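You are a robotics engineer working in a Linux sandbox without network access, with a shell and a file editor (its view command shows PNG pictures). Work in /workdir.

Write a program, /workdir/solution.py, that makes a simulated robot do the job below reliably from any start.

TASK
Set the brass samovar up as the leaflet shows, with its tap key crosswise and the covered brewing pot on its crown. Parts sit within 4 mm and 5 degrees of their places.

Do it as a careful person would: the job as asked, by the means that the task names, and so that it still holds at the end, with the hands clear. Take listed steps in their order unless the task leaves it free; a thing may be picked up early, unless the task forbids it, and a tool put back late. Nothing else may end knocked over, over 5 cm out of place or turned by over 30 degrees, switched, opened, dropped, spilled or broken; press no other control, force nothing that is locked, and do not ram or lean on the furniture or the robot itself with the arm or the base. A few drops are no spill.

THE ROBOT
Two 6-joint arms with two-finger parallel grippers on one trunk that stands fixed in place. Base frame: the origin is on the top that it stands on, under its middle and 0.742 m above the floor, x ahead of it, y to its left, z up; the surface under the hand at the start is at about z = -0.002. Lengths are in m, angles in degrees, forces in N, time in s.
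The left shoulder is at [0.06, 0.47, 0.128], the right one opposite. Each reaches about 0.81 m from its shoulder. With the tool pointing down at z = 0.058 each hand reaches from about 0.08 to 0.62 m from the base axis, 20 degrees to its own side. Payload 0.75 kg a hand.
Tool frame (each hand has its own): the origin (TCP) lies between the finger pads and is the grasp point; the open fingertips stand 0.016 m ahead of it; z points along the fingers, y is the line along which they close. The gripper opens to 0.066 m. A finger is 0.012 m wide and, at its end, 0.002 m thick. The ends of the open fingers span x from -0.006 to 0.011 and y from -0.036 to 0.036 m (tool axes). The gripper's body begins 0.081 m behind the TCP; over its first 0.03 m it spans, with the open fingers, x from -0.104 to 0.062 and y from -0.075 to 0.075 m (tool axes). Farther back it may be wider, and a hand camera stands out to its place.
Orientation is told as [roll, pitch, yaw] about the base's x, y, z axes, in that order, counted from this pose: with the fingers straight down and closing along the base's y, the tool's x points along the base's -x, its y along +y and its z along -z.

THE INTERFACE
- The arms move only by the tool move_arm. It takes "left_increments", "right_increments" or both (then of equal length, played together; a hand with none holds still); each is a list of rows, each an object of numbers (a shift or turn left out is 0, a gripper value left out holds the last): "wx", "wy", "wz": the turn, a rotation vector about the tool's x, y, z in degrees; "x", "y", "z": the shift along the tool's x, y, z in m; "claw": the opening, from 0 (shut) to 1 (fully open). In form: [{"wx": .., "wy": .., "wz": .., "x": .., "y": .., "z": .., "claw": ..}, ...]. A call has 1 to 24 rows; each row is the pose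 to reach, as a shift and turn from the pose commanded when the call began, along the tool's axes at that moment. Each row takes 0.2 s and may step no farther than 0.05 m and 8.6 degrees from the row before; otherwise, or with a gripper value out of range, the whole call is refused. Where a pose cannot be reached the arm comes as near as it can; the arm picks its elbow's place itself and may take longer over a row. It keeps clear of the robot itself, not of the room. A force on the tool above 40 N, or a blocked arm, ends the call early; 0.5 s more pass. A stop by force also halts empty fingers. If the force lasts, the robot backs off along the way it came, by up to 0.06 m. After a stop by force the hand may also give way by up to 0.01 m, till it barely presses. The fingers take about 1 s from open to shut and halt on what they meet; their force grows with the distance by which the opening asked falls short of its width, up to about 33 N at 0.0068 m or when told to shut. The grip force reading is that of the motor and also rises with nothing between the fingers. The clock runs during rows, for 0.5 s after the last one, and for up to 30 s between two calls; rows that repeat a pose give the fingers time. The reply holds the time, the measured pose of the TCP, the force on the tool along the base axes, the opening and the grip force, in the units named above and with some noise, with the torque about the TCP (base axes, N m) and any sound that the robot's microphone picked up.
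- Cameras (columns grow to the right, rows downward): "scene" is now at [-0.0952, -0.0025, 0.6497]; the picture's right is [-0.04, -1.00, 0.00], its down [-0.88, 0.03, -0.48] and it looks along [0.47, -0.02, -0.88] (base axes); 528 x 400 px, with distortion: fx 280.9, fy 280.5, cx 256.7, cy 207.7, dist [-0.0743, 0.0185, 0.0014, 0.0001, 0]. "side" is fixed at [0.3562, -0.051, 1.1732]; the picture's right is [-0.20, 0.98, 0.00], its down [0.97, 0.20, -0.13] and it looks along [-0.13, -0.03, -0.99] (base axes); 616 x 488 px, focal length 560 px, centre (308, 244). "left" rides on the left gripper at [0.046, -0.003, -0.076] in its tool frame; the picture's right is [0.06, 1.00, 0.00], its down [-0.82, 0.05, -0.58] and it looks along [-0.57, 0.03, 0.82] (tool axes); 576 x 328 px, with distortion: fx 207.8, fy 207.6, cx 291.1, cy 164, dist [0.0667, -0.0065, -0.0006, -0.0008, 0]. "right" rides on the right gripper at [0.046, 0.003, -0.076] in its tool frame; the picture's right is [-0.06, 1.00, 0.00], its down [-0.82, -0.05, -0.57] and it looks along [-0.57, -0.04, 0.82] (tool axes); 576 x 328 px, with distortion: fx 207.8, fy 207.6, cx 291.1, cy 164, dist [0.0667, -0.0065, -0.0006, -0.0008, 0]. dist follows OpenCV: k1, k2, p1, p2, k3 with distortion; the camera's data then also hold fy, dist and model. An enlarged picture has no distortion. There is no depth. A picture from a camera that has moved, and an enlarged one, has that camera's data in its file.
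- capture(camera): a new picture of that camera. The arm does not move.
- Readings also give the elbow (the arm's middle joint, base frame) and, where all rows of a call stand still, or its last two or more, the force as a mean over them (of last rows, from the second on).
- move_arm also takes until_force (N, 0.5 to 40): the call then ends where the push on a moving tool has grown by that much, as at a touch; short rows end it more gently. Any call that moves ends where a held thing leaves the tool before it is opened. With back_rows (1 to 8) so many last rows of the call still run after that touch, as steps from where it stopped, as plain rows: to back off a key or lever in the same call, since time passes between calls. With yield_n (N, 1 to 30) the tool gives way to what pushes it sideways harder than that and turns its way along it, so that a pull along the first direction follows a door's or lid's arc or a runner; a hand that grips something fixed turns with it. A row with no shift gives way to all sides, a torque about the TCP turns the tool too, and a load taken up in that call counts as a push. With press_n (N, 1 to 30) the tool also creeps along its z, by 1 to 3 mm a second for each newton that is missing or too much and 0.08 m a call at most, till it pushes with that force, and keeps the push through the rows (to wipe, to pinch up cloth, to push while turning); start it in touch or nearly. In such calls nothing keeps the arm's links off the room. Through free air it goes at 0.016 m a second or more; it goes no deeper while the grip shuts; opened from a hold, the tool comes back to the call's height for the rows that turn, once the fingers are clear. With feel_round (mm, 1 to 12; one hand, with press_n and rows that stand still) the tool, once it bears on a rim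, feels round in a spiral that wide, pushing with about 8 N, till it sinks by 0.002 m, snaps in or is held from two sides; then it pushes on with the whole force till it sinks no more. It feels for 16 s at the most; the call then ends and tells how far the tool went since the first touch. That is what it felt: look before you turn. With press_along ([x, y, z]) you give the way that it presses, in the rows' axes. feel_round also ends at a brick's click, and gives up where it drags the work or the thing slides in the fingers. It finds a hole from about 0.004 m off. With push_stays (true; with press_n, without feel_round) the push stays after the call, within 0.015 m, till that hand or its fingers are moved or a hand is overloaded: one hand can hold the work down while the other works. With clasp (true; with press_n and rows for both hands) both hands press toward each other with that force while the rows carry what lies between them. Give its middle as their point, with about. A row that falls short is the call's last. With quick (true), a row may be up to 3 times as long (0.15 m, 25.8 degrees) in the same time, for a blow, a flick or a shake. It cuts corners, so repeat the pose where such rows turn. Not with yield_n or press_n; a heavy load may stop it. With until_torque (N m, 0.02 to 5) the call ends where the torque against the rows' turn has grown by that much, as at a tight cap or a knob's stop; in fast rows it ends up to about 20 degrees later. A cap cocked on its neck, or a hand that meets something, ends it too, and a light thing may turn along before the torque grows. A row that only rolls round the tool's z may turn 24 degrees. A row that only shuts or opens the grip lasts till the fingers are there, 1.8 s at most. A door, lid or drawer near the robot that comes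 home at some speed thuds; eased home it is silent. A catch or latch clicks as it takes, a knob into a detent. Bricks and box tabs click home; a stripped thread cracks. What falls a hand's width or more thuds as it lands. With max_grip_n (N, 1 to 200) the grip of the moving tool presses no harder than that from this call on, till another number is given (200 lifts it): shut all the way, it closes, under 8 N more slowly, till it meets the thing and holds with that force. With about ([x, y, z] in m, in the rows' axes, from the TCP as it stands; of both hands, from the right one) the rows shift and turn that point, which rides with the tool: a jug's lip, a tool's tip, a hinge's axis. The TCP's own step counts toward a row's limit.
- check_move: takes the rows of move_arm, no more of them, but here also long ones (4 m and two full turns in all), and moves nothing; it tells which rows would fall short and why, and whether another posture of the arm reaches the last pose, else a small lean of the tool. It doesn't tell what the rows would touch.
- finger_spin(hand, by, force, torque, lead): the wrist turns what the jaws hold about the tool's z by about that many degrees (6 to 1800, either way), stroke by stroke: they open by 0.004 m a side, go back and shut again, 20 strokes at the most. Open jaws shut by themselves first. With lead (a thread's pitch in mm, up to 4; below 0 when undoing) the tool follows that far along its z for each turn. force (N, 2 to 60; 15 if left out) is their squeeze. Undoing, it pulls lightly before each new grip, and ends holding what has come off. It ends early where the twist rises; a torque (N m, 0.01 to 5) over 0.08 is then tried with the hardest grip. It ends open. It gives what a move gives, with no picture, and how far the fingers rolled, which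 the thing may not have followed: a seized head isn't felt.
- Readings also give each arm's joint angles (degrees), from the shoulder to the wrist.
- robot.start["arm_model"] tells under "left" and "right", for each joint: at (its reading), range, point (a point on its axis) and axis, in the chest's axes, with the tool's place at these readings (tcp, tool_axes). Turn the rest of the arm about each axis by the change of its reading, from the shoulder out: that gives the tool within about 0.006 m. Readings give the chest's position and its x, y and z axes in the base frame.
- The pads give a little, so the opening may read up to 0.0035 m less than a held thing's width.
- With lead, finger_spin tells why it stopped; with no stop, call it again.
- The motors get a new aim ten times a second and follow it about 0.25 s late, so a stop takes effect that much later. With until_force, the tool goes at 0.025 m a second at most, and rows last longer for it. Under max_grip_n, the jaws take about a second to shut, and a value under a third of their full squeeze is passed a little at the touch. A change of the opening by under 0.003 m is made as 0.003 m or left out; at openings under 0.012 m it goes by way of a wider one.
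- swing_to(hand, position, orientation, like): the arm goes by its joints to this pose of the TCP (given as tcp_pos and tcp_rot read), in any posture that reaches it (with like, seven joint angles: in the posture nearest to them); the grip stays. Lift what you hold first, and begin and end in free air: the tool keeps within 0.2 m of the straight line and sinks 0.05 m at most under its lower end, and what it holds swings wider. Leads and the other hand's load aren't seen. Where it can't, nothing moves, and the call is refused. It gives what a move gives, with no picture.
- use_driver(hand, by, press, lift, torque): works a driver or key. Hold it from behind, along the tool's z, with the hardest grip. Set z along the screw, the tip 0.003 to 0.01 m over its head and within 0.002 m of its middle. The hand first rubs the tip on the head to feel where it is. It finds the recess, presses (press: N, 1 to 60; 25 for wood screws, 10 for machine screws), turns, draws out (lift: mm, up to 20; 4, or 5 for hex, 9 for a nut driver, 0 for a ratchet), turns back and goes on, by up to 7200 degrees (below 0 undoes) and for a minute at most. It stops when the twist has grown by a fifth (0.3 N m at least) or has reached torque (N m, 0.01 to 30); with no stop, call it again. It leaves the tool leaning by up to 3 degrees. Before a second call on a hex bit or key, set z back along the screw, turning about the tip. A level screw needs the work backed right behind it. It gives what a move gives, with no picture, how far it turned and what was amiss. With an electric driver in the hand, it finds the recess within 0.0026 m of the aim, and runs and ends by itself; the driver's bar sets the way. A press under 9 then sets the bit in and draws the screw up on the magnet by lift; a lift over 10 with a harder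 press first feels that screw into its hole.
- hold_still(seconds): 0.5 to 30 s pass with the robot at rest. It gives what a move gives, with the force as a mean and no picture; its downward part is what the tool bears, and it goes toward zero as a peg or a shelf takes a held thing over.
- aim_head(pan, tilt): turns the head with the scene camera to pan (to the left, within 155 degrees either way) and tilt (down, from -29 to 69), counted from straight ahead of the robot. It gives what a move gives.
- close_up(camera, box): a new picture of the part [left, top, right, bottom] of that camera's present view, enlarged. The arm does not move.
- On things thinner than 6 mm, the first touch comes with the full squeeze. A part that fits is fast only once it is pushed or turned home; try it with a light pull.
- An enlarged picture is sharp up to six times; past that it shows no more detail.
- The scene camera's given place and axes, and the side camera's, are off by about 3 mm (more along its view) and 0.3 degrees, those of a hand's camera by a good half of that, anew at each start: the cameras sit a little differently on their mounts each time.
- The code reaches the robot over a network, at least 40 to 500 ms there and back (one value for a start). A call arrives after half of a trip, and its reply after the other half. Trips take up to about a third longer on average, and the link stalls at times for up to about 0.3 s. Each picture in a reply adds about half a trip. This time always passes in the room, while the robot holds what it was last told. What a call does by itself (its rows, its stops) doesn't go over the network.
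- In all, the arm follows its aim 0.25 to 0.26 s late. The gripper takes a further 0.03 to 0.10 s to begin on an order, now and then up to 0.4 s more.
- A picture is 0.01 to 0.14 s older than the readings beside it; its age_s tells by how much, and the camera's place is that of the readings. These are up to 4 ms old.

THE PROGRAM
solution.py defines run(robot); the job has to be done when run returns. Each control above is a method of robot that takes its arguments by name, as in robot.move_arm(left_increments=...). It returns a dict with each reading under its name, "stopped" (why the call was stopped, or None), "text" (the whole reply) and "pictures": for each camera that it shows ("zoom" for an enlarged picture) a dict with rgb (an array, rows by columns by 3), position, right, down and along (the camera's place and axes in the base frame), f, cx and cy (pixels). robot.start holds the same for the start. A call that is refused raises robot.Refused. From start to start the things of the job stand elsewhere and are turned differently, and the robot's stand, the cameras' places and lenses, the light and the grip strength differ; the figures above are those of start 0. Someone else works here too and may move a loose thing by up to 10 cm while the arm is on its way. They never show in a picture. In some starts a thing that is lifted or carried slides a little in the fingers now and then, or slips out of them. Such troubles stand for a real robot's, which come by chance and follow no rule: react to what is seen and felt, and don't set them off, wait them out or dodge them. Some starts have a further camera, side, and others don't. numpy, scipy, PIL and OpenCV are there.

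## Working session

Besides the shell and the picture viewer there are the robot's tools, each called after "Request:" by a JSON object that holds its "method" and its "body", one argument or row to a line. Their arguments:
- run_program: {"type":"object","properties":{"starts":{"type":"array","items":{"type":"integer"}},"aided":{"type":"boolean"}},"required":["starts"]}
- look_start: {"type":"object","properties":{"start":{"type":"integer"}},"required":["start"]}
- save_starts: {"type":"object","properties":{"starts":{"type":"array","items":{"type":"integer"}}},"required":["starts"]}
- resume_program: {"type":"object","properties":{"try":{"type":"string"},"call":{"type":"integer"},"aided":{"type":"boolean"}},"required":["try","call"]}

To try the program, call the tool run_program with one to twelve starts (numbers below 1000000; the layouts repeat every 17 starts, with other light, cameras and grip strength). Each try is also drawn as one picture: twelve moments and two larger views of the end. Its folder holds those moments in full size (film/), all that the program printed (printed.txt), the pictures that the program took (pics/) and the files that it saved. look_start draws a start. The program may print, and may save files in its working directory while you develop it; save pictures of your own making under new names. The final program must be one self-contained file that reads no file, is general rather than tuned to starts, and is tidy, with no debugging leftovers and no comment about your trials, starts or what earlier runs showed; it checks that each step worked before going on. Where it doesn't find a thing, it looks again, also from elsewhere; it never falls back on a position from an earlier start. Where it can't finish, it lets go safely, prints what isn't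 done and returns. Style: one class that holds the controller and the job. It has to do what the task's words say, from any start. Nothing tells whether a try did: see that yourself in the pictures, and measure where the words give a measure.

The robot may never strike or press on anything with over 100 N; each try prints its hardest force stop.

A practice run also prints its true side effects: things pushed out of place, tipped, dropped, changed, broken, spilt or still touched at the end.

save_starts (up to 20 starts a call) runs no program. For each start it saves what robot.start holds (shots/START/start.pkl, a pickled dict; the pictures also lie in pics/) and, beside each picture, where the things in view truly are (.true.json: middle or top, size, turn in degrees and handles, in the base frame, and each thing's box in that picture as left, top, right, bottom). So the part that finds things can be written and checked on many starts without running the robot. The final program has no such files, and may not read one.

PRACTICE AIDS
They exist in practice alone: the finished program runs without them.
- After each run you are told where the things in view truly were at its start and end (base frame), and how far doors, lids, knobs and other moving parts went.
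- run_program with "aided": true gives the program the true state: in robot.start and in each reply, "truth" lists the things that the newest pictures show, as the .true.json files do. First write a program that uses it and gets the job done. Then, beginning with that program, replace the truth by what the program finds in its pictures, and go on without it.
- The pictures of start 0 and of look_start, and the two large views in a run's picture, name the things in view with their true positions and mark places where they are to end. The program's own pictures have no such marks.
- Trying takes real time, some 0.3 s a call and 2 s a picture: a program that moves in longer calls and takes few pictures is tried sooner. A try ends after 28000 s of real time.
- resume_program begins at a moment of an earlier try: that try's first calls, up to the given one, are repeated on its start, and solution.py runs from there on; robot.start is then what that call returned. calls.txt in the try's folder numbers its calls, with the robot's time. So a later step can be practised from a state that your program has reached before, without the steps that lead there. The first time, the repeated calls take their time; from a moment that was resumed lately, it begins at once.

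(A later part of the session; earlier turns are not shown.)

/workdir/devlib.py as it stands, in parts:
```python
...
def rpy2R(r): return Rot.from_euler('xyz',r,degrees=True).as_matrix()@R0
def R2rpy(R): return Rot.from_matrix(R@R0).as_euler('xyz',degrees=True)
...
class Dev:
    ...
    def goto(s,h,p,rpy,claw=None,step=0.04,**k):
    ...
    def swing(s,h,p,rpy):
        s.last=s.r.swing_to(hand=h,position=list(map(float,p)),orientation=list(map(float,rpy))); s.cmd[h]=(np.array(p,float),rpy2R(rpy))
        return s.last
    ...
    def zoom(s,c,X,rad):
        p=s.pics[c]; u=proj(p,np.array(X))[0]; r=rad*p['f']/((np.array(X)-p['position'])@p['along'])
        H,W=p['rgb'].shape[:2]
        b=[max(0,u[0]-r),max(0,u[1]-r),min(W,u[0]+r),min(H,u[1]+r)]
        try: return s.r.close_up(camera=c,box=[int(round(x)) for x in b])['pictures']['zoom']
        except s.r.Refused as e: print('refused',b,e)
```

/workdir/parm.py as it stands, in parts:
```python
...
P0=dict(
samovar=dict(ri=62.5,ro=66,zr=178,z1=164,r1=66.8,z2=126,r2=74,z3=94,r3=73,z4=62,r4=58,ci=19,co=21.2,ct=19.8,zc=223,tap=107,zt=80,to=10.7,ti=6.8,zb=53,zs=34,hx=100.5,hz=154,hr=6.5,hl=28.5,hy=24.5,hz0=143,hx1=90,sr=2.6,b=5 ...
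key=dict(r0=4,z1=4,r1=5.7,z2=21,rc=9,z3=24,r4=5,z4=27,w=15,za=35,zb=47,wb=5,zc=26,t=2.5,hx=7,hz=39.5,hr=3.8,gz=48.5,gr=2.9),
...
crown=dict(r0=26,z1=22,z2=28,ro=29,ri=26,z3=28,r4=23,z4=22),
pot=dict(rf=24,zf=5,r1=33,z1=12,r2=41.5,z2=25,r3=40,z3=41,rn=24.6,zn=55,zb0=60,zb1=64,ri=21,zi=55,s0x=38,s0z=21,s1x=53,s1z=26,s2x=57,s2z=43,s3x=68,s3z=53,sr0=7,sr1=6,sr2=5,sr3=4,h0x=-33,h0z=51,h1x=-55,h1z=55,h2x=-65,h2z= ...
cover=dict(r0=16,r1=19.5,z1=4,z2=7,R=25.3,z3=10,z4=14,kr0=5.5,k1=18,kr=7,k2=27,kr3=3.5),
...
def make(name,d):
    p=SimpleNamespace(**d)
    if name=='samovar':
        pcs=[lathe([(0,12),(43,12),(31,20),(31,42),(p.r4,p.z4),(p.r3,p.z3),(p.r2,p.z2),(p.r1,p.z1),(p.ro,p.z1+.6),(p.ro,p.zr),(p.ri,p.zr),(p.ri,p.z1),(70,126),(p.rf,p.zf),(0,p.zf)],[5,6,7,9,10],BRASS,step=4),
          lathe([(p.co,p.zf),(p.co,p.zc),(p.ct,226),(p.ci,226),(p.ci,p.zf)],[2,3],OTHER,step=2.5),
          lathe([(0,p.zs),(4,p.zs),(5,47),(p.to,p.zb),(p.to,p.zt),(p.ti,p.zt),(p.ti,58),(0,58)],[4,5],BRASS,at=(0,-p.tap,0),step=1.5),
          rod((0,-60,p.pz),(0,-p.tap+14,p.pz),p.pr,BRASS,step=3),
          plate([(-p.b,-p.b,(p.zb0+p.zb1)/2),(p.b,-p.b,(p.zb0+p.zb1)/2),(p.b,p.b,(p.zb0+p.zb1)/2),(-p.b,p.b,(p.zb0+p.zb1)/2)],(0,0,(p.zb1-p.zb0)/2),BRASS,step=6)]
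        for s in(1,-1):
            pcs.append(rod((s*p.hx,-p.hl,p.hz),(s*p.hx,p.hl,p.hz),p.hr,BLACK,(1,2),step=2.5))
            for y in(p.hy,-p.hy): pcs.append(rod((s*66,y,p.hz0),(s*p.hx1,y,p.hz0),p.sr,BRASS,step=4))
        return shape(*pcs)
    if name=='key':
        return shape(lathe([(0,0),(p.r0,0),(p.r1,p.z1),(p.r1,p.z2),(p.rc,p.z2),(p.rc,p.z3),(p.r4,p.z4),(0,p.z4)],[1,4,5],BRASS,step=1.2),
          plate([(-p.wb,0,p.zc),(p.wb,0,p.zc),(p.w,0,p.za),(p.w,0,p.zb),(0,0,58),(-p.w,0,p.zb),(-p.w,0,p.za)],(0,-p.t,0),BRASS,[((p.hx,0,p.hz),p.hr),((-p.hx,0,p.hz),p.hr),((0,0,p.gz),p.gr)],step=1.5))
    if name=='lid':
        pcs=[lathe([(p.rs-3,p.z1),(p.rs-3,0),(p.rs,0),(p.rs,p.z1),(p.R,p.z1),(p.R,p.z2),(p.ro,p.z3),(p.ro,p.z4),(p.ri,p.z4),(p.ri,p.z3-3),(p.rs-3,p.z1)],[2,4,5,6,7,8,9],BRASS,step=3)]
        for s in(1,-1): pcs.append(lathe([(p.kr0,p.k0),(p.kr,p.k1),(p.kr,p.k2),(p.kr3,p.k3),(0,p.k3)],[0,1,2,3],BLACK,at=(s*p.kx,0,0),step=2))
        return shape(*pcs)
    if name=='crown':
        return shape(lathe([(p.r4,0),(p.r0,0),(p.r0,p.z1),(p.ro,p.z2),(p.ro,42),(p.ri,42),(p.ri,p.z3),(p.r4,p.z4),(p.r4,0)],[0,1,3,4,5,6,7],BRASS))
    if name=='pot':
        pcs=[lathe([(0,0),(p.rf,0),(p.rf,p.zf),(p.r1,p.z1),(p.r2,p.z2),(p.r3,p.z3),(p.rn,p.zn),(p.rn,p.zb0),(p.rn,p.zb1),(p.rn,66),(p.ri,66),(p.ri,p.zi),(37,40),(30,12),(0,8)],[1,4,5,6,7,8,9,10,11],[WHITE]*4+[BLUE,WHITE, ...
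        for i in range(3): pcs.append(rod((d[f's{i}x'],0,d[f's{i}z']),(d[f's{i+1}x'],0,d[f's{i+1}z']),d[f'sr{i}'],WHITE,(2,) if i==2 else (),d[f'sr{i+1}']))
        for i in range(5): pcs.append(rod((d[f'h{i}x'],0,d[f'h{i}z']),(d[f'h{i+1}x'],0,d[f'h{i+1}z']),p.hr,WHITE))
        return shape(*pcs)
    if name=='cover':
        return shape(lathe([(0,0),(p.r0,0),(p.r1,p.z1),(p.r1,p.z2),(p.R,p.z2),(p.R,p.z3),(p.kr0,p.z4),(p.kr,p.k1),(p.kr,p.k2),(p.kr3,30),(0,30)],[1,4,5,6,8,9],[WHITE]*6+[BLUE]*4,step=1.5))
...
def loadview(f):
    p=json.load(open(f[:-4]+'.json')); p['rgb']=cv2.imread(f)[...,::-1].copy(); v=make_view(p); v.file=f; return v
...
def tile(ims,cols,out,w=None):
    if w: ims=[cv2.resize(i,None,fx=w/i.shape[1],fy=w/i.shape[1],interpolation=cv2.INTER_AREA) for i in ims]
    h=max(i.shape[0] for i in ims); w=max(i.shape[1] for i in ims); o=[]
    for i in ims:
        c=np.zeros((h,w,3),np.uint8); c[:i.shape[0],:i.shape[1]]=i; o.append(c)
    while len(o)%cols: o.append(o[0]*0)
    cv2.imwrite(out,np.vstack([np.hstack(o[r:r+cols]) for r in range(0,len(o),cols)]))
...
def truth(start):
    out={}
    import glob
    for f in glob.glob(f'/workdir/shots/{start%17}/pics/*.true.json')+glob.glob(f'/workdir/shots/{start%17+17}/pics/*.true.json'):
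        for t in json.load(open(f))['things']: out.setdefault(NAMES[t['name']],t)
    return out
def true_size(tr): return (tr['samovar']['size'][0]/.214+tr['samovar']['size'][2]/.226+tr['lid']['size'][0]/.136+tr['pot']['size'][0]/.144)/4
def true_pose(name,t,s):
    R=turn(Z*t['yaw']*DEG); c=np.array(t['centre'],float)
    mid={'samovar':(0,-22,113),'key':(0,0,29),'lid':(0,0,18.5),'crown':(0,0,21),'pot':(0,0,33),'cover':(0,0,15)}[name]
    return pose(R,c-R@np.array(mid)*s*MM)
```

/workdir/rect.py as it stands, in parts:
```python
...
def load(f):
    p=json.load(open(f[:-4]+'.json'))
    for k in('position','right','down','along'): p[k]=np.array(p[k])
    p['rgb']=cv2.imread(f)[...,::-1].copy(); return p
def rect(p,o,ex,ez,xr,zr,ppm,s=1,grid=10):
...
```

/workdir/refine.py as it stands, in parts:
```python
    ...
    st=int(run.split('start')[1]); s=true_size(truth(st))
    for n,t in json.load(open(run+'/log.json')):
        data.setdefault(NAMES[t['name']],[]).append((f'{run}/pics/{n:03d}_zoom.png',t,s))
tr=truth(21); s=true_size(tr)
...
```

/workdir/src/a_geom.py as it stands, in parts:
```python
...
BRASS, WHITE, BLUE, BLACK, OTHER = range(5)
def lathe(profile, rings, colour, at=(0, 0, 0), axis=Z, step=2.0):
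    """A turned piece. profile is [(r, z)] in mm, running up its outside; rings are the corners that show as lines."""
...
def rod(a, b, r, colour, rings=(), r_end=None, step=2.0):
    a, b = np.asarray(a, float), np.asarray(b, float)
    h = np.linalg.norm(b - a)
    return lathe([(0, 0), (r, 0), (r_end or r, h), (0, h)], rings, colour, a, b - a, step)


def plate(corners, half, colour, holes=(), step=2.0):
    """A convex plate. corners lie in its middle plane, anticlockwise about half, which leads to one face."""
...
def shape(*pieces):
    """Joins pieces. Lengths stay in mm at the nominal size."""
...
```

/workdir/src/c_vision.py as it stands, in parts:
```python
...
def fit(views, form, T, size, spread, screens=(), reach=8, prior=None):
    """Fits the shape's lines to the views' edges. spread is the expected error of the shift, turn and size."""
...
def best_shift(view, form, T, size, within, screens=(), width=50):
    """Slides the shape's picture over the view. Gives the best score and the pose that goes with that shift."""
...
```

```bash
cd /workdir && python3 - <<'E'
s=open('refine.py').read()
s=s.replace("for n,t in json.load(open(run+'/log.json')):","for f,(n,t) in zip(sorted(glob.glob(run+'/pics/*zoom.png')),json.load(open(run+'/log.json'))):").replace("(f'{run}/pics/{n:03d}_zoom.png',t,s)","(f,t,s)")
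open('refine.py','w').write(s)
E
time python3 refine.py samovar key lid crown pot cover | grep -v runs/
```

```text
samovar ri=62.50(1.5) ro=65.89(0.1) zr=179.05(0.1) z1=165.50(0.1) r1=66.82(0.1) z2=128.49(0.2) r2=74.84(0.1) z3=98.50(0.2) r3=72.89(0.1) z4=61.90(0.5) r4=59.23(0.3) ci=19.70(0.1) co=21.32(0.1) ct=19.70(0.1) zc=222.11(0.9) tap=108.31(0.1) zt=82.88(0.3) to=10.30(0.1) ti=7.00(0.1) zb=53.01(1.4) zs=33.99(1.5) hx=99.83(0.1) hz=150.99(0.1) hr=6.59(0.0) hl=28.81(0.1) hy=24.80(0.1) hz0=141.84(0.2) hx1=90.00(1.5) sr=1.84(0.1) b=51.17(0.1) zb0=6.67(0.3) zb1=12.26(0.3) pz=72.35(0.3) pr=5.60(0.2) zf=66.00(1.5) rf=52.00(1.5)
[0.95, 0.69, 0.84, 0.95, 0.49, 0.88, 0.67, 0.93, 0.69] [np.float64(0.9995), np.float64(0.9982), np.float64(0.9988), np.float64(1.0005), np.float64(0.9983), np.float64(1.0026), np.float64(1.0004), np.float64(1.0008), np.float64(0.9988)]
key r0=3.99(0.1) z1=2.94(0.2) r1=5.38(0.0) z2=22.00(0.1) rc=8.94(0.0) z3=24.94(0.1) r4=5.00(1.5) z4=27.00(1.5) w=14.98(0.0) za=36.00(0.1) zb=47.97(0.1) wb=5.24(0.1) zc=28.01(0.1) t=2.49(0.0) hx=6.98(0.0) hz=40.96(0.1) hr=3.86(0.0) gz=49.92(0.1) gr=2.86(0.0)
[0.82, 0.46, 0.94, 0.85, 0.88, 0.88, 0.88, 0.93, 0.91] [np.float64(0.9993), np.float64(0.9991), np.float64(0.9989), np.float64(0.9996), np.float64(0.9989), np.float64(0.9999), np.float64(1.0015), np.float64(0.9997), np.float64(1.0008)]
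lid rs=59.74(0.5) z1=6.61(0.3) R=67.82(0.1) z2=9.73(0.3) z3=19.81(0.3) ro=26.44(0.0) z4=34.79(0.3) ri=22.42(0.0) kx=49.92(0.1) k0=13.15(0.4) kr0=4.92(0.2) k1=20.82(0.4) kr=7.73(0.0) k2=32.32(0.4) kr3=4.50(1.5) k3=37.01(0.3)
[0.87, 0.88, 0.87, 0.89, 0.93, 0.9, 0.96, 0.87] [np.float64(0.9989), np.float64(0.9978), np.float64(0.9987), np.float64(1.001), np.float64(1.0002), np.float64(0.9999), np.float64(1.0028), np.float64(1.0016)]
crown r0=25.76(0.0) z1=21.93(0.3) z2=28.99(0.0) ro=28.97(0.0) ri=26.02(0.0) z3=29.11(0.0) r4=22.38(0.0) z4=21.96(0.1)
[0.93, 0.35, 0.88, 0.58, 0.89, 0.91, 0.89, 0.62, 0.92, 0.93] [np.float64(0.9999), np.float64(0.9986), np.float64(0.9977), np.float64(1.0002), np.float64(0.9995), np.float64(0.9985), np.float64(1.001), np.float64(1.001), np.float64(0.998), np.float64(1.0005)]
pot rf=22.84(0.2) zf=5.08(0.5) r1=33.66(1.0) z1=11.64(0.7) r2=41.49(0.1) z2=26.98(0.1) r3=40.00(0.1) z3=41.78(0.1) rn=24.50(0.0) zn=55.02(0.1) zb0=61.00(0.1) zb1=64.82(0.1) ri=20.78(0.0) zi=55.01(0.1) s0x=37.94(1.4) s0z=21.26(0.7) s1x=53.98(0.5) s1z=26.52(0.8) s2x=58.26(0.4) s2z=43.60(0.8) s3x=67.21(0.4) s3z=53.12(0.4) sr0=7.32(0.3) sr1=5.94(0.2) sr2=5.06(0.1) sr3=4.07(0.2) h0x=-33.54(1.5) h0z=48.51(0.5) h1x=-56.03(0.9) h1z=53.47(0.4) h2x=-64.88(0.5) h2z=48.37(0.9) h3x=-66.80(0.5) h3z=35.35(0.8) h4x=-58.15(0.9) h4z=23.69(0.9) h5x=-39.92(1.5) h5z=21.69(0.7) hr=3.91(0.1)
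[0.87, 0.61, 0.9, 0.8, 0.83, 0.52, 0.89, 0.74] [np.float64(0.9994), np.float64(0.9983), np.float64(1.0001), np.float64(0.998), np.float64(1.0023), np.float64(0.9998), np.float64(0.9998), np.float64(1.0001)]
cover r0=17.53(0.1) r1=20.26(0.9) z1=3.39(1.2) z2=6.95(0.1) R=25.44(0.0) z3=10.01(0.0) z4=15.00(0.1) kr0=5.97(0.1) k1=18.54(0.5) kr=7.31(0.0) k2=26.92(0.1) kr3=3.97(0.0)
[0.99, 0.4, 0.89, 0.86, 0.91, 0.93, 0.92, 0.94, 0.55] [np.float64(0.9999), np.float64(1.0005), np.float64(0.9985), np.float64(0.9998), np.float64(0.9989), np.float64(1.0015), np.float64(1.0014), np.float64(0.9983), np.float64(1.0008)]
real	0m18.776s
user	0m27.610s
sys	0m0.286s
```

```bash
cd /workdir && python3 -c "
import cv2,numpy as np
from parm import tile
a=[cv2.imread(f'tmp/r_{n}.png') for n in ['samovar','key','pot','cover']]
tile(a,2,'tmp/a.png',w=980)"
```

```text
(no output)
```

View /workdir/tmp/a.png

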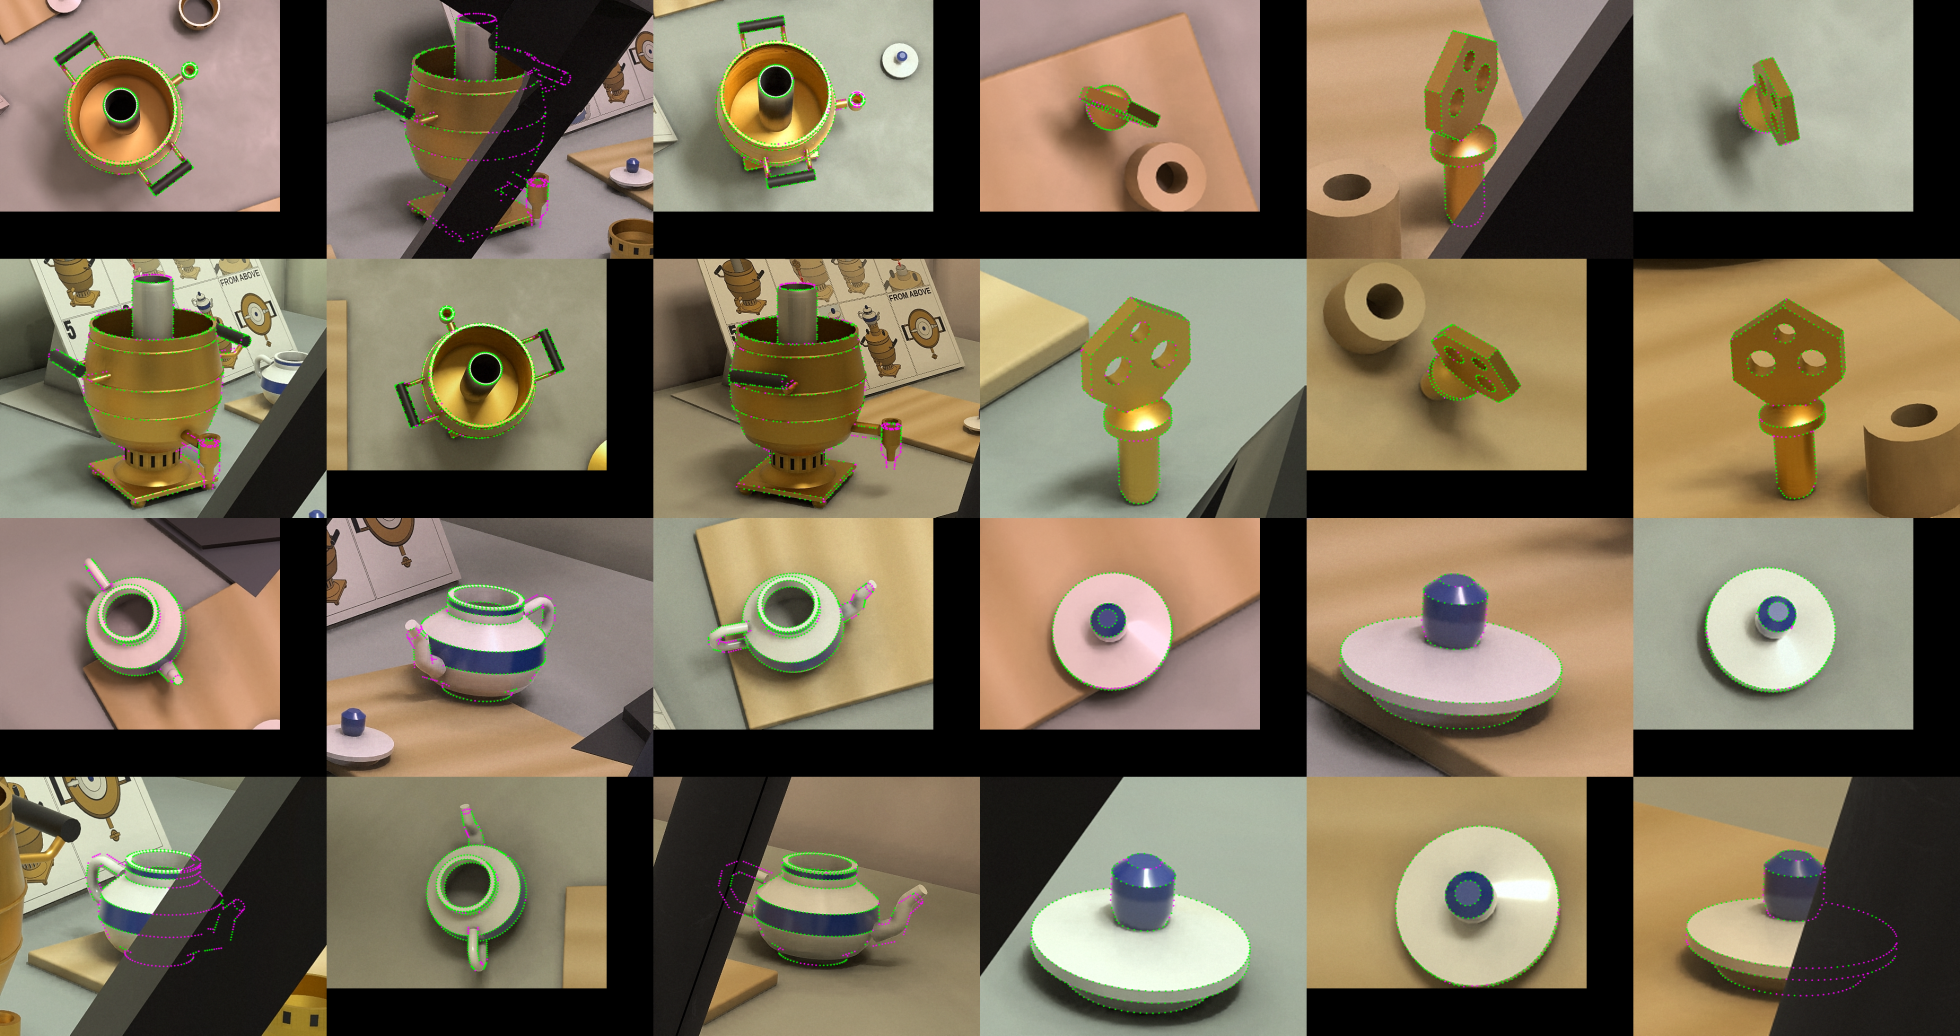

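```bash
cd /workdir && cat > t1.py <<'E'
from parm import *
import pickle,glob
import rect as rc
P=pickle.load(open('P.pkl','rb'))
ims=[]
sp=np.array([.01,.01,.002,.005,.005,.05,.003])
def one(name,f,st,ex,xr,zr,ppm,grid):
    tr=truth(st); s=true_size(tr); form=make(name,P[name]); v=loadview(f)
    T=true_pose(name,tr[name],s); sc,T=best_shift(v,form,T,s,.015); r=fit([v],form,T,s,sp)
    return rc.rect(rc.load(f),r.T[:3,3],r.T[:3,:3]@ex,r.T[:3,2],xr,zr,ppm,r.size,grid)
A=one('samovar','runs/004_start21/pics/013_zoom.png',21,-Y,(55,125),(30,100),9,5)
B=one('pot','runs/004_start21/pics/017_zoom.png',21,X,(15,80),(-5,65),9,5)
f=sorted(glob.glob('runs/005_start8/pics/*zoom.png'));print(len(f))
for run in ['runs/005_start16']:
    for f,(n,t) in zip(sorted(glob.glob(run+'/pics/*zoom.png')),json.load(open(run+'/log.json'))):
        if 'brewing pot'==t['name'][-11:]: g=f
C=one('pot',g,16,X,(-85,-20),(-5,65),9,5)
tile([A,B,C],3,'tmp/a.png')
E
python3 t1.py
```

```text
10
```

View /workdir/tmp/a.png

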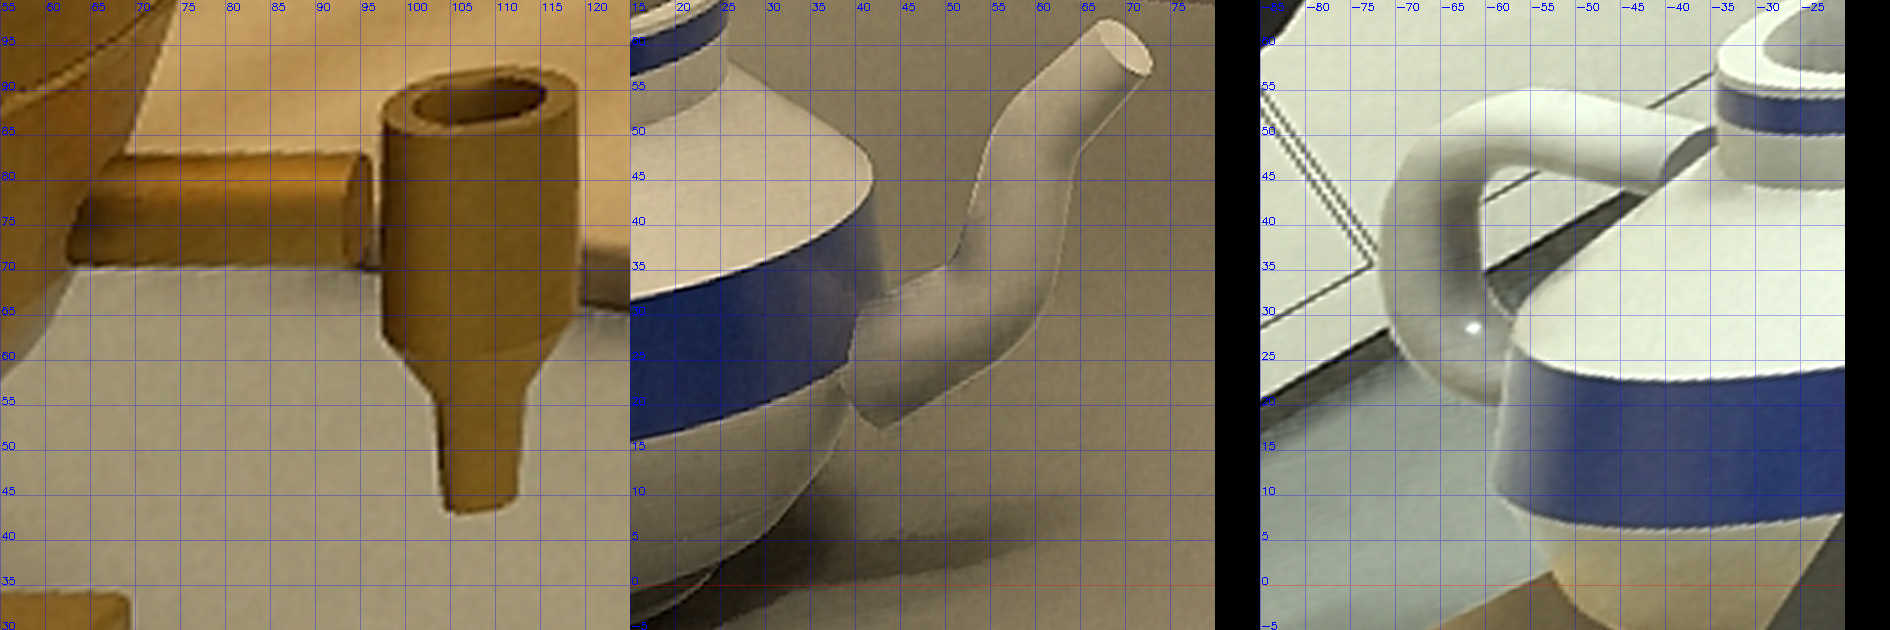

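```bash
cd /workdir && python3 - <<'E'
s=open('parm.py').read()
s=s.replace("zr=178,z1=164,r1=66.8,z2=126,r2=74,z3=94,r3=73","zr=179,z1=165.5,r1=66.8,z2=128.5,r2=74.8,z3=98.5,r3=73").replace("tap=107,zt=80,to=10.7,ti=6.8,zb=53,zs=34,hx=100.5,hz=154","tap=108,zt=88.5,to=10.8,ti=7,zb=63,zs=44,hx=100,hz=151").replace("hz0=143,hx1=90,sr=2.6","hz0=142,hx1=90,sr=3").replace("pz=70,","pz=76.5,").replace("(5,47),(p.to,p.zb)","(5,57),(p.to,p.zb)").replace("(p.ti,58),(0,58)","(p.ti,66),(0,66)").replace("-p.tap+14","-p.tap+13")
s=s.replace("s0x=38,s0z=21,s1x=53,s1z=26,s2x=57,s2z=43,s3x=68,s3z=53","s0x=40,s0z=24,s1x=55,s1z=32,s2x=59.5,s2z=50,s3x=70,s3z=59.5").replace("h0x=-33,h0z=51,h1x=-55,h1z=55,h2x=-65,h2z=48,h3x=-67,h3z=36,h4x=-58,h4z=23,h5x=-40,h5z=21","h0x=-38,h0z=49,h1x=-56,h1z=52,h2x=-65,h2z=46,h3x=-67,h3z=35,h4x=-58,h4z=24,h5x=-40,h5z=22")
s=s.replace("ri=62.5,ro=66","ri=63,ro=66").replace("(p.ri,p.zr),(p.ri,p.z1)","(p.ri,p.zr+.05),(p.ri,p.z1)")
open('parm.py','w').write(s)
E
python3 refine.py samovar pot | grep -v runs/ | sed 's/np.float64//g'; python3 -c "
import cv2,numpy as np
from parm import tile
a=[cv2.imread(f'tmp/r_{n}.png') for n in ['samovar','lid']]
tile(a,1,'tmp/a.png',w=1500)"
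```

```text
samovar ri=62.65(0.1) ro=66.01(0.1) zr=179.08(0.1) z1=165.57(0.1) r1=66.99(0.1) z2=128.62(0.2) r2=75.08(0.1) z3=98.69(0.2) r3=73.15(0.1) z4=61.84(0.5) r4=59.17(0.4) ci=19.74(0.1) co=21.34(0.1) ct=19.74(0.1) zc=222.18(0.9) tap=108.15(0.2) zt=88.84(0.2) to=10.37(0.1) ti=6.82(0.1) zb=64.94(0.5) zs=44.73(1.3) hx=100.04(0.1) hz=151.06(0.1) hr=6.59(0.0) hl=28.84(0.1) hy=24.79(0.1) hz0=141.52(0.2) hx1=90.00(1.5) sr=1.72(0.1) b=51.42(0.1) zb0=6.87(0.3) zb1=12.04(0.3) pz=76.80(0.2) pr=5.75(0.1) zf=66.00(1.5) rf=52.00(1.5)
[0.95, 0.79, 0.89, 0.95, 0.56, 0.93, 0.75, 0.95, 0.79] [(0.9982), (0.9978), (0.9989), (0.9992), (0.9999), (1.0013), (1.0003), (0.9993), (0.9989)]
pot rf=22.84(0.2) zf=5.32(0.5) r1=34.15(0.7) z1=11.98(0.6) r2=41.48(0.1) z2=26.98(0.1) r3=40.00(0.1) z3=41.78(0.1) rn=24.49(0.0) zn=55.03(0.1) zb0=61.00(0.1) zb1=64.82(0.1) ri=20.78(0.0) zi=55.02(0.1) s0x=40.24(1.3) s0z=23.58(0.7) s1x=55.56(0.3) s1z=31.57(0.4) s2x=59.74(0.3) s2z=50.01(0.4) s3x=69.91(0.2) s3z=59.97(0.2) sr0=7.19(0.2) sr1=5.71(0.1) sr2=4.66(0.1) sr3=3.91(0.1) h0x=-38.30(1.5) h0z=47.58(0.4) h1x=-56.60(0.6) h1z=51.43(0.3) h2x=-65.12(0.4) h2z=46.75(0.6) h3x=-66.62(0.4) h3z=34.52(0.8) h4x=-58.67(0.8) h4z=24.48(0.6) h5x=-40.13(1.5) h5z=21.23(0.5) hr=3.93(0.0)
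[0.89, 0.66, 0.91, 0.92, 0.9, 0.53, 0.94, 0.82] [(0.9995), (0.9984), (1.0002), (0.9981), (1.0024), (0.9999), (0.9999), (1.0)]
```

View /workdir/tmp/a.png

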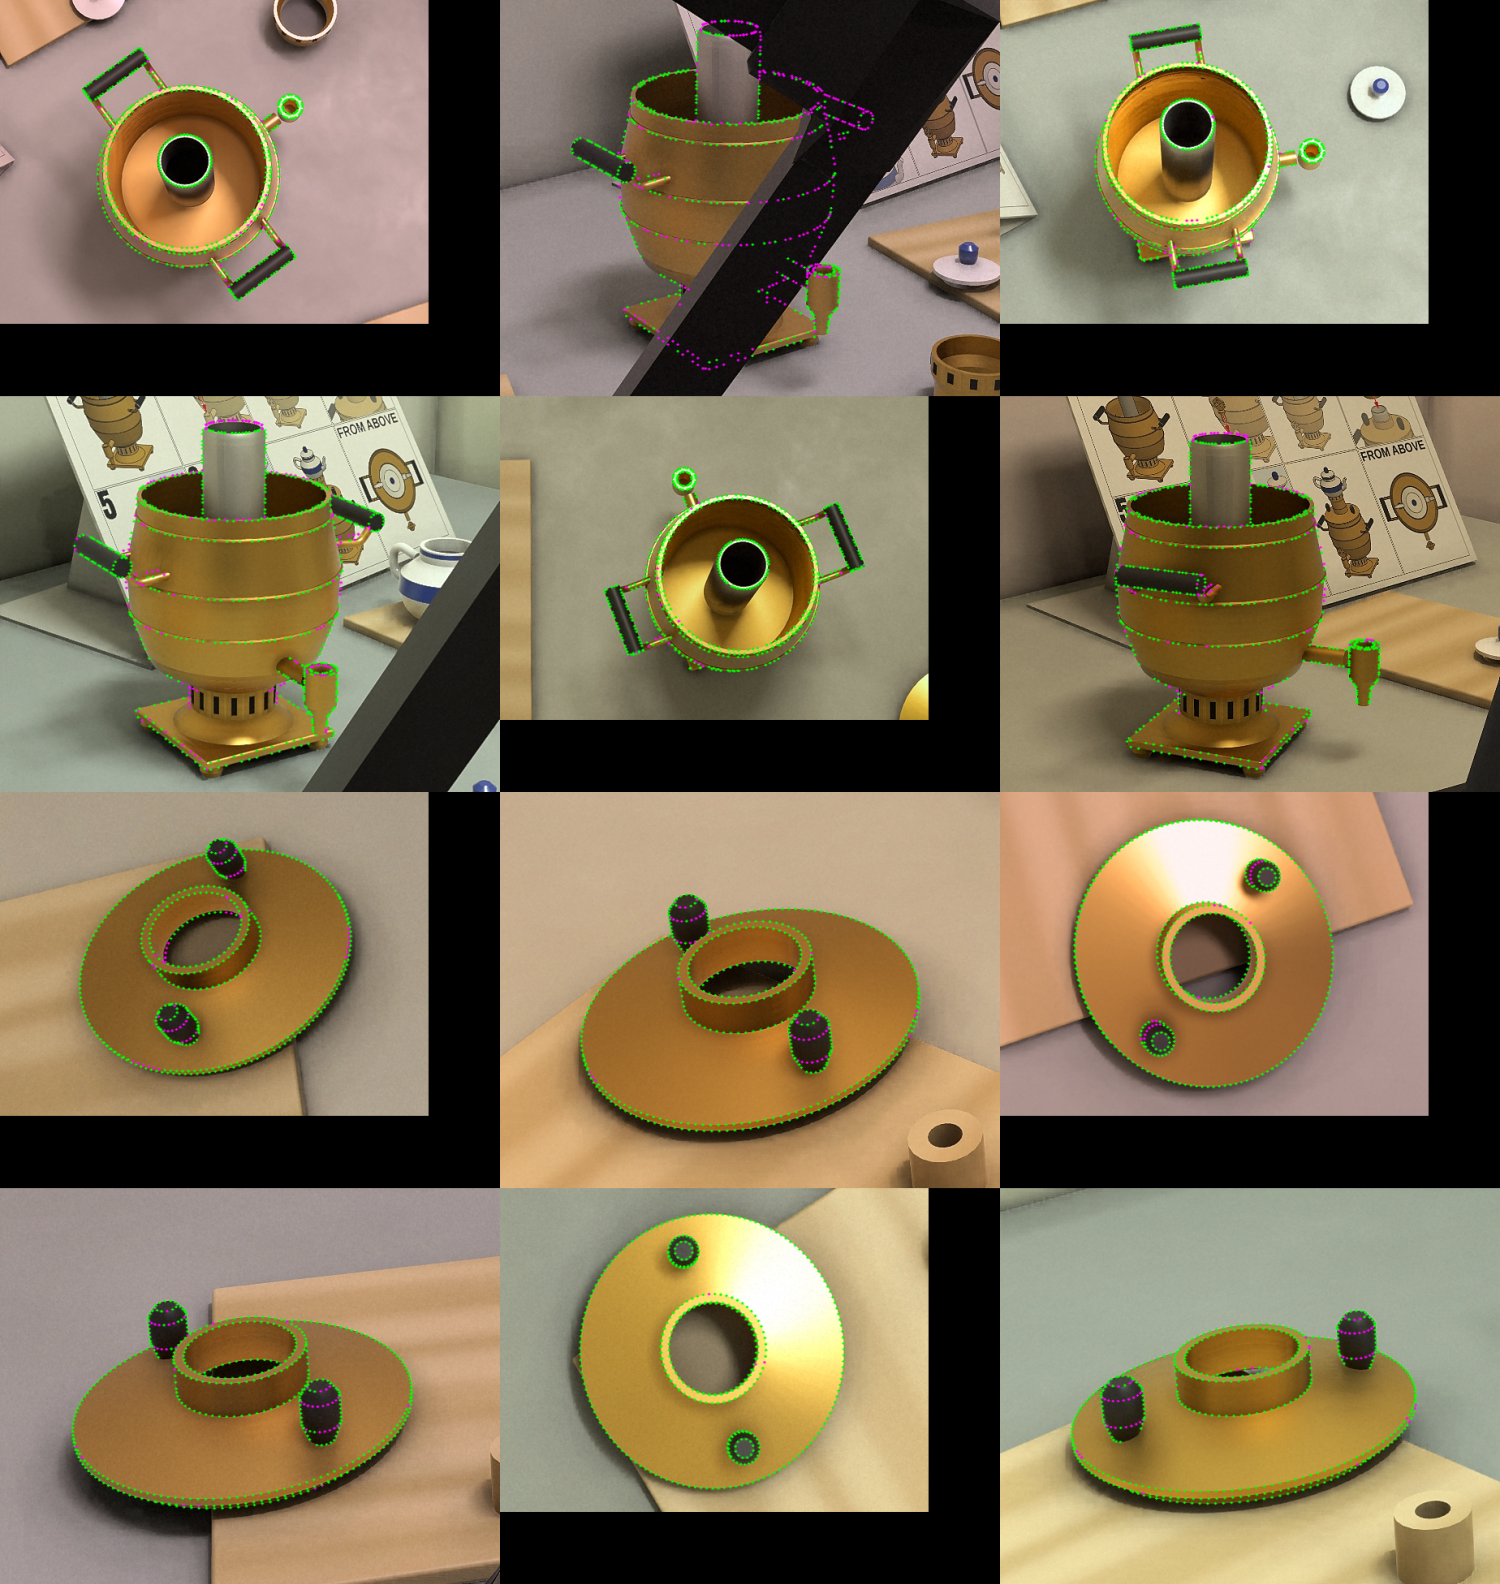

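```bash
cd /workdir && python3 - <<'E'
s=open('parm.py').read()
s=s.replace("(p.ct,226),(p.ci,226)","(p.ct,p.top),(p.ci,p.top)").replace("(p.ro,p.zr),(p.ri,p.zr+.05)","(p.ro,180),(p.ri,180)")
s=s.replace("zr=179,z1=165.5,r1=66.8,z2=128.5,r2=74.8,z3=98.5,r3=73","top=226,z1=166.5,r1=66.8,z2=129.5,r2=74.8,z3=99.5,r3=73").replace("zt=88.5","zt=90").replace("hz=151","hz=152").replace("pz=76.5","pz=78").replace("zb0=7,zb1=12","zb0=8,zb1=13").replace("ci=19,co=21.2,ct=19.8","ci=18.5,co=21.3,ct=20").replace("zb=63,zs=44","zb=66,zs=46")
open('parm.py','w').write(s)
E
python3 refine.py samovar | grep -v runs/ | sed 's/np.float64//g'
cat > src/b_shapes.py <<'E'


def make_shapes():
    """The things at their nominal size. The samovar's tap points along -y, and the pot's spout along x."""
    both = (1, -1)
    body = [
        lathe([(0, 13), (43, 13), (31, 21), (31, 43), (59, 63), (73, 99.6), (75, 129.6), (67, 166.5), (66, 167),
               (66, 180), (62.8, 180), (62.8, 166), (70, 128), (52, 67), (0, 67)], [5, 6, 7, 9, 10], BRASS, step=4),
        lathe([(21.3, 67), (21.3, 223), (20, 226), (18.9, 226), (18.9, 67)], [2, 3], OTHER, step=2.5),
        lathe([(0, 46), (4, 46), (5, 58), (10.4, 66), (10.4, 90), (6.8, 90), (6.8, 67), (0, 67)], [4, 5], BRASS,
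              at=(0, -108, 0), step=1.5),
        rod((0, -60, 78), (0, -95, 78), 5.8, BRASS, step=3),
        plate([(-51.3, -51.3, 10.5), (51.3, -51.3, 10.5), (51.3, 51.3, 10.5), (-51.3, 51.3, 10.5)], (0, 0, 2.5), BRASS, step=6),
        *[rod((100 * s, -28.8, 152), (100 * s, 28.8, 152), 6.6, BLACK, (1, 2), step=2.5) for s in both],
        *[rod((66 * s, 25 * t, 142), (88 * s, 25 * t, 142), 2.8, BRASS, step=6) for s in both for t in both]]
    key = [
        lathe([(0, 0), (4, 0), (5.4, 3), (5.4, 22), (8.95, 22), (8.95, 25), (5, 28), (0, 28)], [1, 4, 5], BRASS, step=1.2),
        plate([(-5.2, 0, 28), (5.2, 0, 28), (15, 0, 36), (15, 0, 48), (0, 0, 58), (-15, 0, 48), (-15, 0, 36)],
              (0, -2.5, 0), BRASS, [((7, 0, 41), 3.9), ((-7, 0, 41), 3.9), ((0, 0, 50), 2.9)], step=1.5)]
    lid = [
        lathe([(57, 7), (57, 0), (60, 0), (60, 7), (67.9, 7), (67.9, 10), (26.45, 20), (26.45, 35), (22.45, 35),
               (22.45, 17), (57, 7)], [2, 4, 5, 6, 7, 8, 9], BRASS, step=3),
        *[lathe([(5, 13), (7.75, 21), (7.75, 32.5), (4.5, 37), (0, 37)], [0, 3], BLACK, at=(50 * s, 0, 0)) for s in both]]
    crown = [lathe([(22.4, 0), (25.8, 0), (25.8, 22), (29, 29), (29, 42), (26, 42), (26, 29), (22.4, 22), (22.4, 0)],
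                   [0, 1, 3, 4, 5, 6, 7], BRASS)]
    spout = [((40, 0, 23.6), 7.2), ((55.5, 0, 31.6), 5.7), ((59.8, 0, 50), 4.7), ((70, 0, 60), 3.9)]
    handle = [(-38, 0, 47.6), (-56.6, 0, 51.4), (-65.1, 0, 46.7), (-66.6, 0, 34.5), (-58.7, 0, 24.5), (-40, 0, 21.2)]
    pot = [
        lathe([(0, 0), (22.8, 0), (22.8, 5.3), (34, 12), (41.5, 27), (40, 41.8), (24.5, 55), (24.5, 61), (24.5, 64.8),
               (24.5, 66), (20.8, 66), (20.8, 55), (37, 40), (30, 12), (0, 8)], [1, 4, 5, 6, 7, 8, 9, 10, 11],
              [WHITE] * 4 + [BLUE, WHITE, WHITE, BLUE, WHITE, WHITE] + [OTHER] * 4, step=2.5),
        *[rod(a, b, r, WHITE, (2,) if b == spout[-1][0] else (), r_end) for (a, r), (b, r_end) in zip(spout, spout[1:])],
        *[rod(a, b, 3.9, WHITE) for a, b in zip(handle, handle[1:])]]
    cover = [lathe([(0, 0), (17.5, 0), (20, 3.4), (20, 7), (25.45, 7), (25.45, 10), (6, 15), (7.3, 18.5), (7.3, 27),
                    (4, 30), (0, 30)], [1, 4, 5, 6, 8, 9], [WHITE] * 6 + [BLUE] * 4, step=1.5)]
    return {name: shape(*pieces) for name, pieces in
            dict(samovar=body, key=key, lid=lid, crown=crown, pot=pot, cover=cover).items()}


SHAPES = make_shapes()
E
cat > exp3.py <<'E'
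import json,pickle
def run(robot):
    d=Dev(robot)
    T={t['name']:t for t in robot.start['truth']}
    c=np.array(T['brass charcoal samovar']['centre'])+[0.02,0,0]
    park={'left':[0.2,0.55,0.35],'right':[0.2,-0.55,0.35]}
    d.swing('left',park['left'],[0,0,0]); d.swing('right',park['right'],[0,0,0])
    rng=np.random.default_rng(1); log=[]
    for h,sg in(('left',1),('right',-1)):
        for i in range(16):
            yaw=-sg*(rng.uniform(-30,150)); pitch=rng.uniform(-25,10); roll=rng.uniform(-10,10)
            R=Rot.from_euler('z',yaw,degrees=True).as_matrix()@rpy2R([roll,pitch,0])
            dirn=R@np.array([-np.sin(.45),0,np.cos(.45)]); dist=rng.uniform(.29,.36)
            cam=c+[0,0,.03]-dirn*dist; p=cam-R@np.array([.046,0,-.076]); p[2]=max(p[2],.3)
            try:
                if i==0: d.swing(h,p,R2rpy(R))
                else: d.goto(h,p,R)
            except robot.Refused as e: print('refused',e); continue
            r=robot.hold_still(seconds=0.5); r2=robot.capture(camera=h); d.pics[h]=r2['pictures'][h]
            z=d.zoom(h,c,0.15)
            log.append(dict(h=h,cmd=d.cmd[h],r={k:v for k,v in r.items() if k!='pictures'},pic=d.pics[h],zoom=z,truth=r2['truth']))
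        d.swing(h,park[h],[0,0,0])
    pickle.dump((robot.start['arm_model'],log),open('log.pkl','wb'))
E
cat devlib.py exp3.py > solution.py
```

```text
samovar ri=62.65(0.1) ro=66.01(0.1) top=226.19(0.1) z1=166.47(0.1) r1=67.01(0.1) z2=129.52(0.1) r2=75.08(0.1) z3=99.63(0.2) r3=73.21(0.1) z4=62.58(0.5) r4=59.01(0.4) ci=18.50(1.5) co=21.34(0.1) ct=19.73(0.1) zc=222.67(0.8) tap=108.11(0.2) zt=89.73(0.2) to=10.37(0.1) ti=6.82(0.1) zb=66.36(0.5) zs=46.60(1.2) hx=100.04(0.1) hz=151.97(0.1) hr=6.59(0.0) hl=28.84(0.1) hy=24.83(0.1) hz0=139.93(0.2) hx1=90.00(1.5) sr=1.64(0.1) b=51.80(0.1) zb0=8.11(0.3) zb1=12.54(0.3) pz=77.71(0.2) pr=5.75(0.1) zf=66.00(1.5) rf=52.00(1.5)
[0.92, 0.83, 0.89, 0.9, 0.58, 0.88, 0.81, 0.89, 0.81] [(0.9978), (0.9971), (0.9982), (0.9987), (0.9995), (1.0007), (0.9998), (0.9987), (1.0004)]
```

Request:
{"method": "run_program", "body": {
  "starts": [2,13,16],
  "aided": true
}}

```text
start 2: the program ran to its end; ended at 108 s after 129 calls; force stops 0; side effects: none; picture: runs/006_start2/film.png
truly, at the start (base frame, m): brass charcoal samovar middle [0.336, -0.067, 0.106], turned -105.0 degrees; brass tap key middle [0.271, 0.216, 0.03], turned -74.0 degrees; samovar ring lid middle [0.407, 0.296, 0.019], turned -177.0 degrees; samovar crown middle [0.162, -0.092, 0.012], turned 176.0 degrees; small brewing pot middle [0.259, -0.415, 0.034], turned 75.0 degrees; brewing pot cover middle [0.266, -0.259, 0.015], turned -131.0 degrees; teapot board middle [0.236, -0.322, -0.005], turned -111.0 degrees; samovar lid board middle [0.366, 0.23, 0.008], turned -124.0 degrees; samovar leaflet middle [0.507, -0.442, 0.124], turned -97.0 degrees
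truly, at the end (base frame, m): brass charcoal samovar middle [0.336, -0.067, 0.106], turned -105.0 degrees; brass tap key middle [0.271, 0.216, 0.03], turned -74.0 degrees; samovar ring lid middle [0.407, 0.296, 0.019], turned -177.0 degrees; samovar crown middle [0.162, -0.092, 0.012], turned 176.0 degrees; small brewing pot middle [0.259, -0.415, 0.034], turned 75.0 degrees; brewing pot cover middle [0.266, -0.259, 0.015], turned -131.0 degrees; samovar leaflet middle [0.507, -0.442, 0.124], turned -97.0 degrees; teapot board middle [0.236, -0.322, -0.005], turned -111.0 degrees
refused it found no way there; nothing moved

start 13: the program ran to its end; ended at 106 s after 129 calls; force stops 0; side effects: none; picture: runs/006_start13/film.png
truly, at the start (base frame, m): brass charcoal samovar middle [0.315, 0.036, 0.104], turned -85.0 degrees; brass tap key middle [0.266, 0.204, 0.025], turned -122.0 degrees; samovar ring lid middle [0.401, 0.381, 0.023], turned 50.0 degrees; samovar crown middle [0.082, -0.177, 0.017], turned -36.0 degrees; small brewing pot middle [0.434, -0.374, 0.033], turned 122.0 degrees; brewing pot cover middle [0.297, -0.121, 0.012], turned 158.0 degrees; teapot board middle [0.367, -0.275, 0.002], turned -81.0 degrees; samovar leaflet middle [0.624, -0.214, 0.13], turned -88.0 degrees; samovar lid board middle [0.329, 0.352, 0.013], turned -78.0 degrees
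truly, at the end (base frame, m): brass charcoal samovar middle [0.269, 0.066, 0.104], turned -86.0 degrees; brass tap key middle [0.266, 0.204, 0.025], turned -122.0 degrees; samovar ring lid middle [0.401, 0.381, 0.023], turned 50.0 degrees; samovar crown middle [0.082, -0.177, 0.017], turned -36.0 degrees; small brewing pot middle [0.434, -0.374, 0.033], turned 122.0 degrees; brewing pot cover middle [0.297, -0.121, 0.012], turned 158.0 degrees; samovar lid board middle [0.329, 0.352, 0.013], turned -78.0 degrees
refused it found no way there; nothing moved

start 16: the program ran to its end; ended at 141 s after 129 calls; force stops 0; side effects: none; picture: runs/006_start16/film.png
truly, at the start (base frame, m): brass charcoal samovar middle [0.334, 0.009, 0.099], turned -114.0 degrees; brass tap key middle [0.25, 0.251, 0.021], turned -109.0 degrees; samovar ring lid middle [0.472, 0.23, 0.019], turned -107.0 degrees; samovar crown middle [0.193, -0.162, 0.022], turned 3.0 degrees; small brewing pot middle [0.329, -0.263, 0.033], turned 163.0 degrees; brewing pot cover middle [0.163, 0.016, 0.008], turned 70.0 degrees; samovar lid board middle [0.422, 0.284, 0.009], turned -92.0 degrees; teapot board middle [0.257, -0.269, -0.002], turned -108.0 degrees; samovar leaflet middle [0.542, -0.276, 0.126], turned -95.0 degrees
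truly, at the end (base frame, m): brass charcoal samovar middle [0.334, 0.009, 0.099], turned -114.0 degrees; brass tap key middle [0.25, 0.251, 0.021], turned -109.0 degrees; samovar ring lid middle [0.472, 0.23, 0.019], turned -107.0 degrees; samovar crown middle [0.193, -0.162, 0.022], turned 3.0 degrees; small brewing pot middle [0.329, -0.263, 0.033], turned 163.0 degrees; brewing pot cover middle [0.163, 0.016, 0.008], turned 70.0 degrees
refused it found no way there; nothing moved
```

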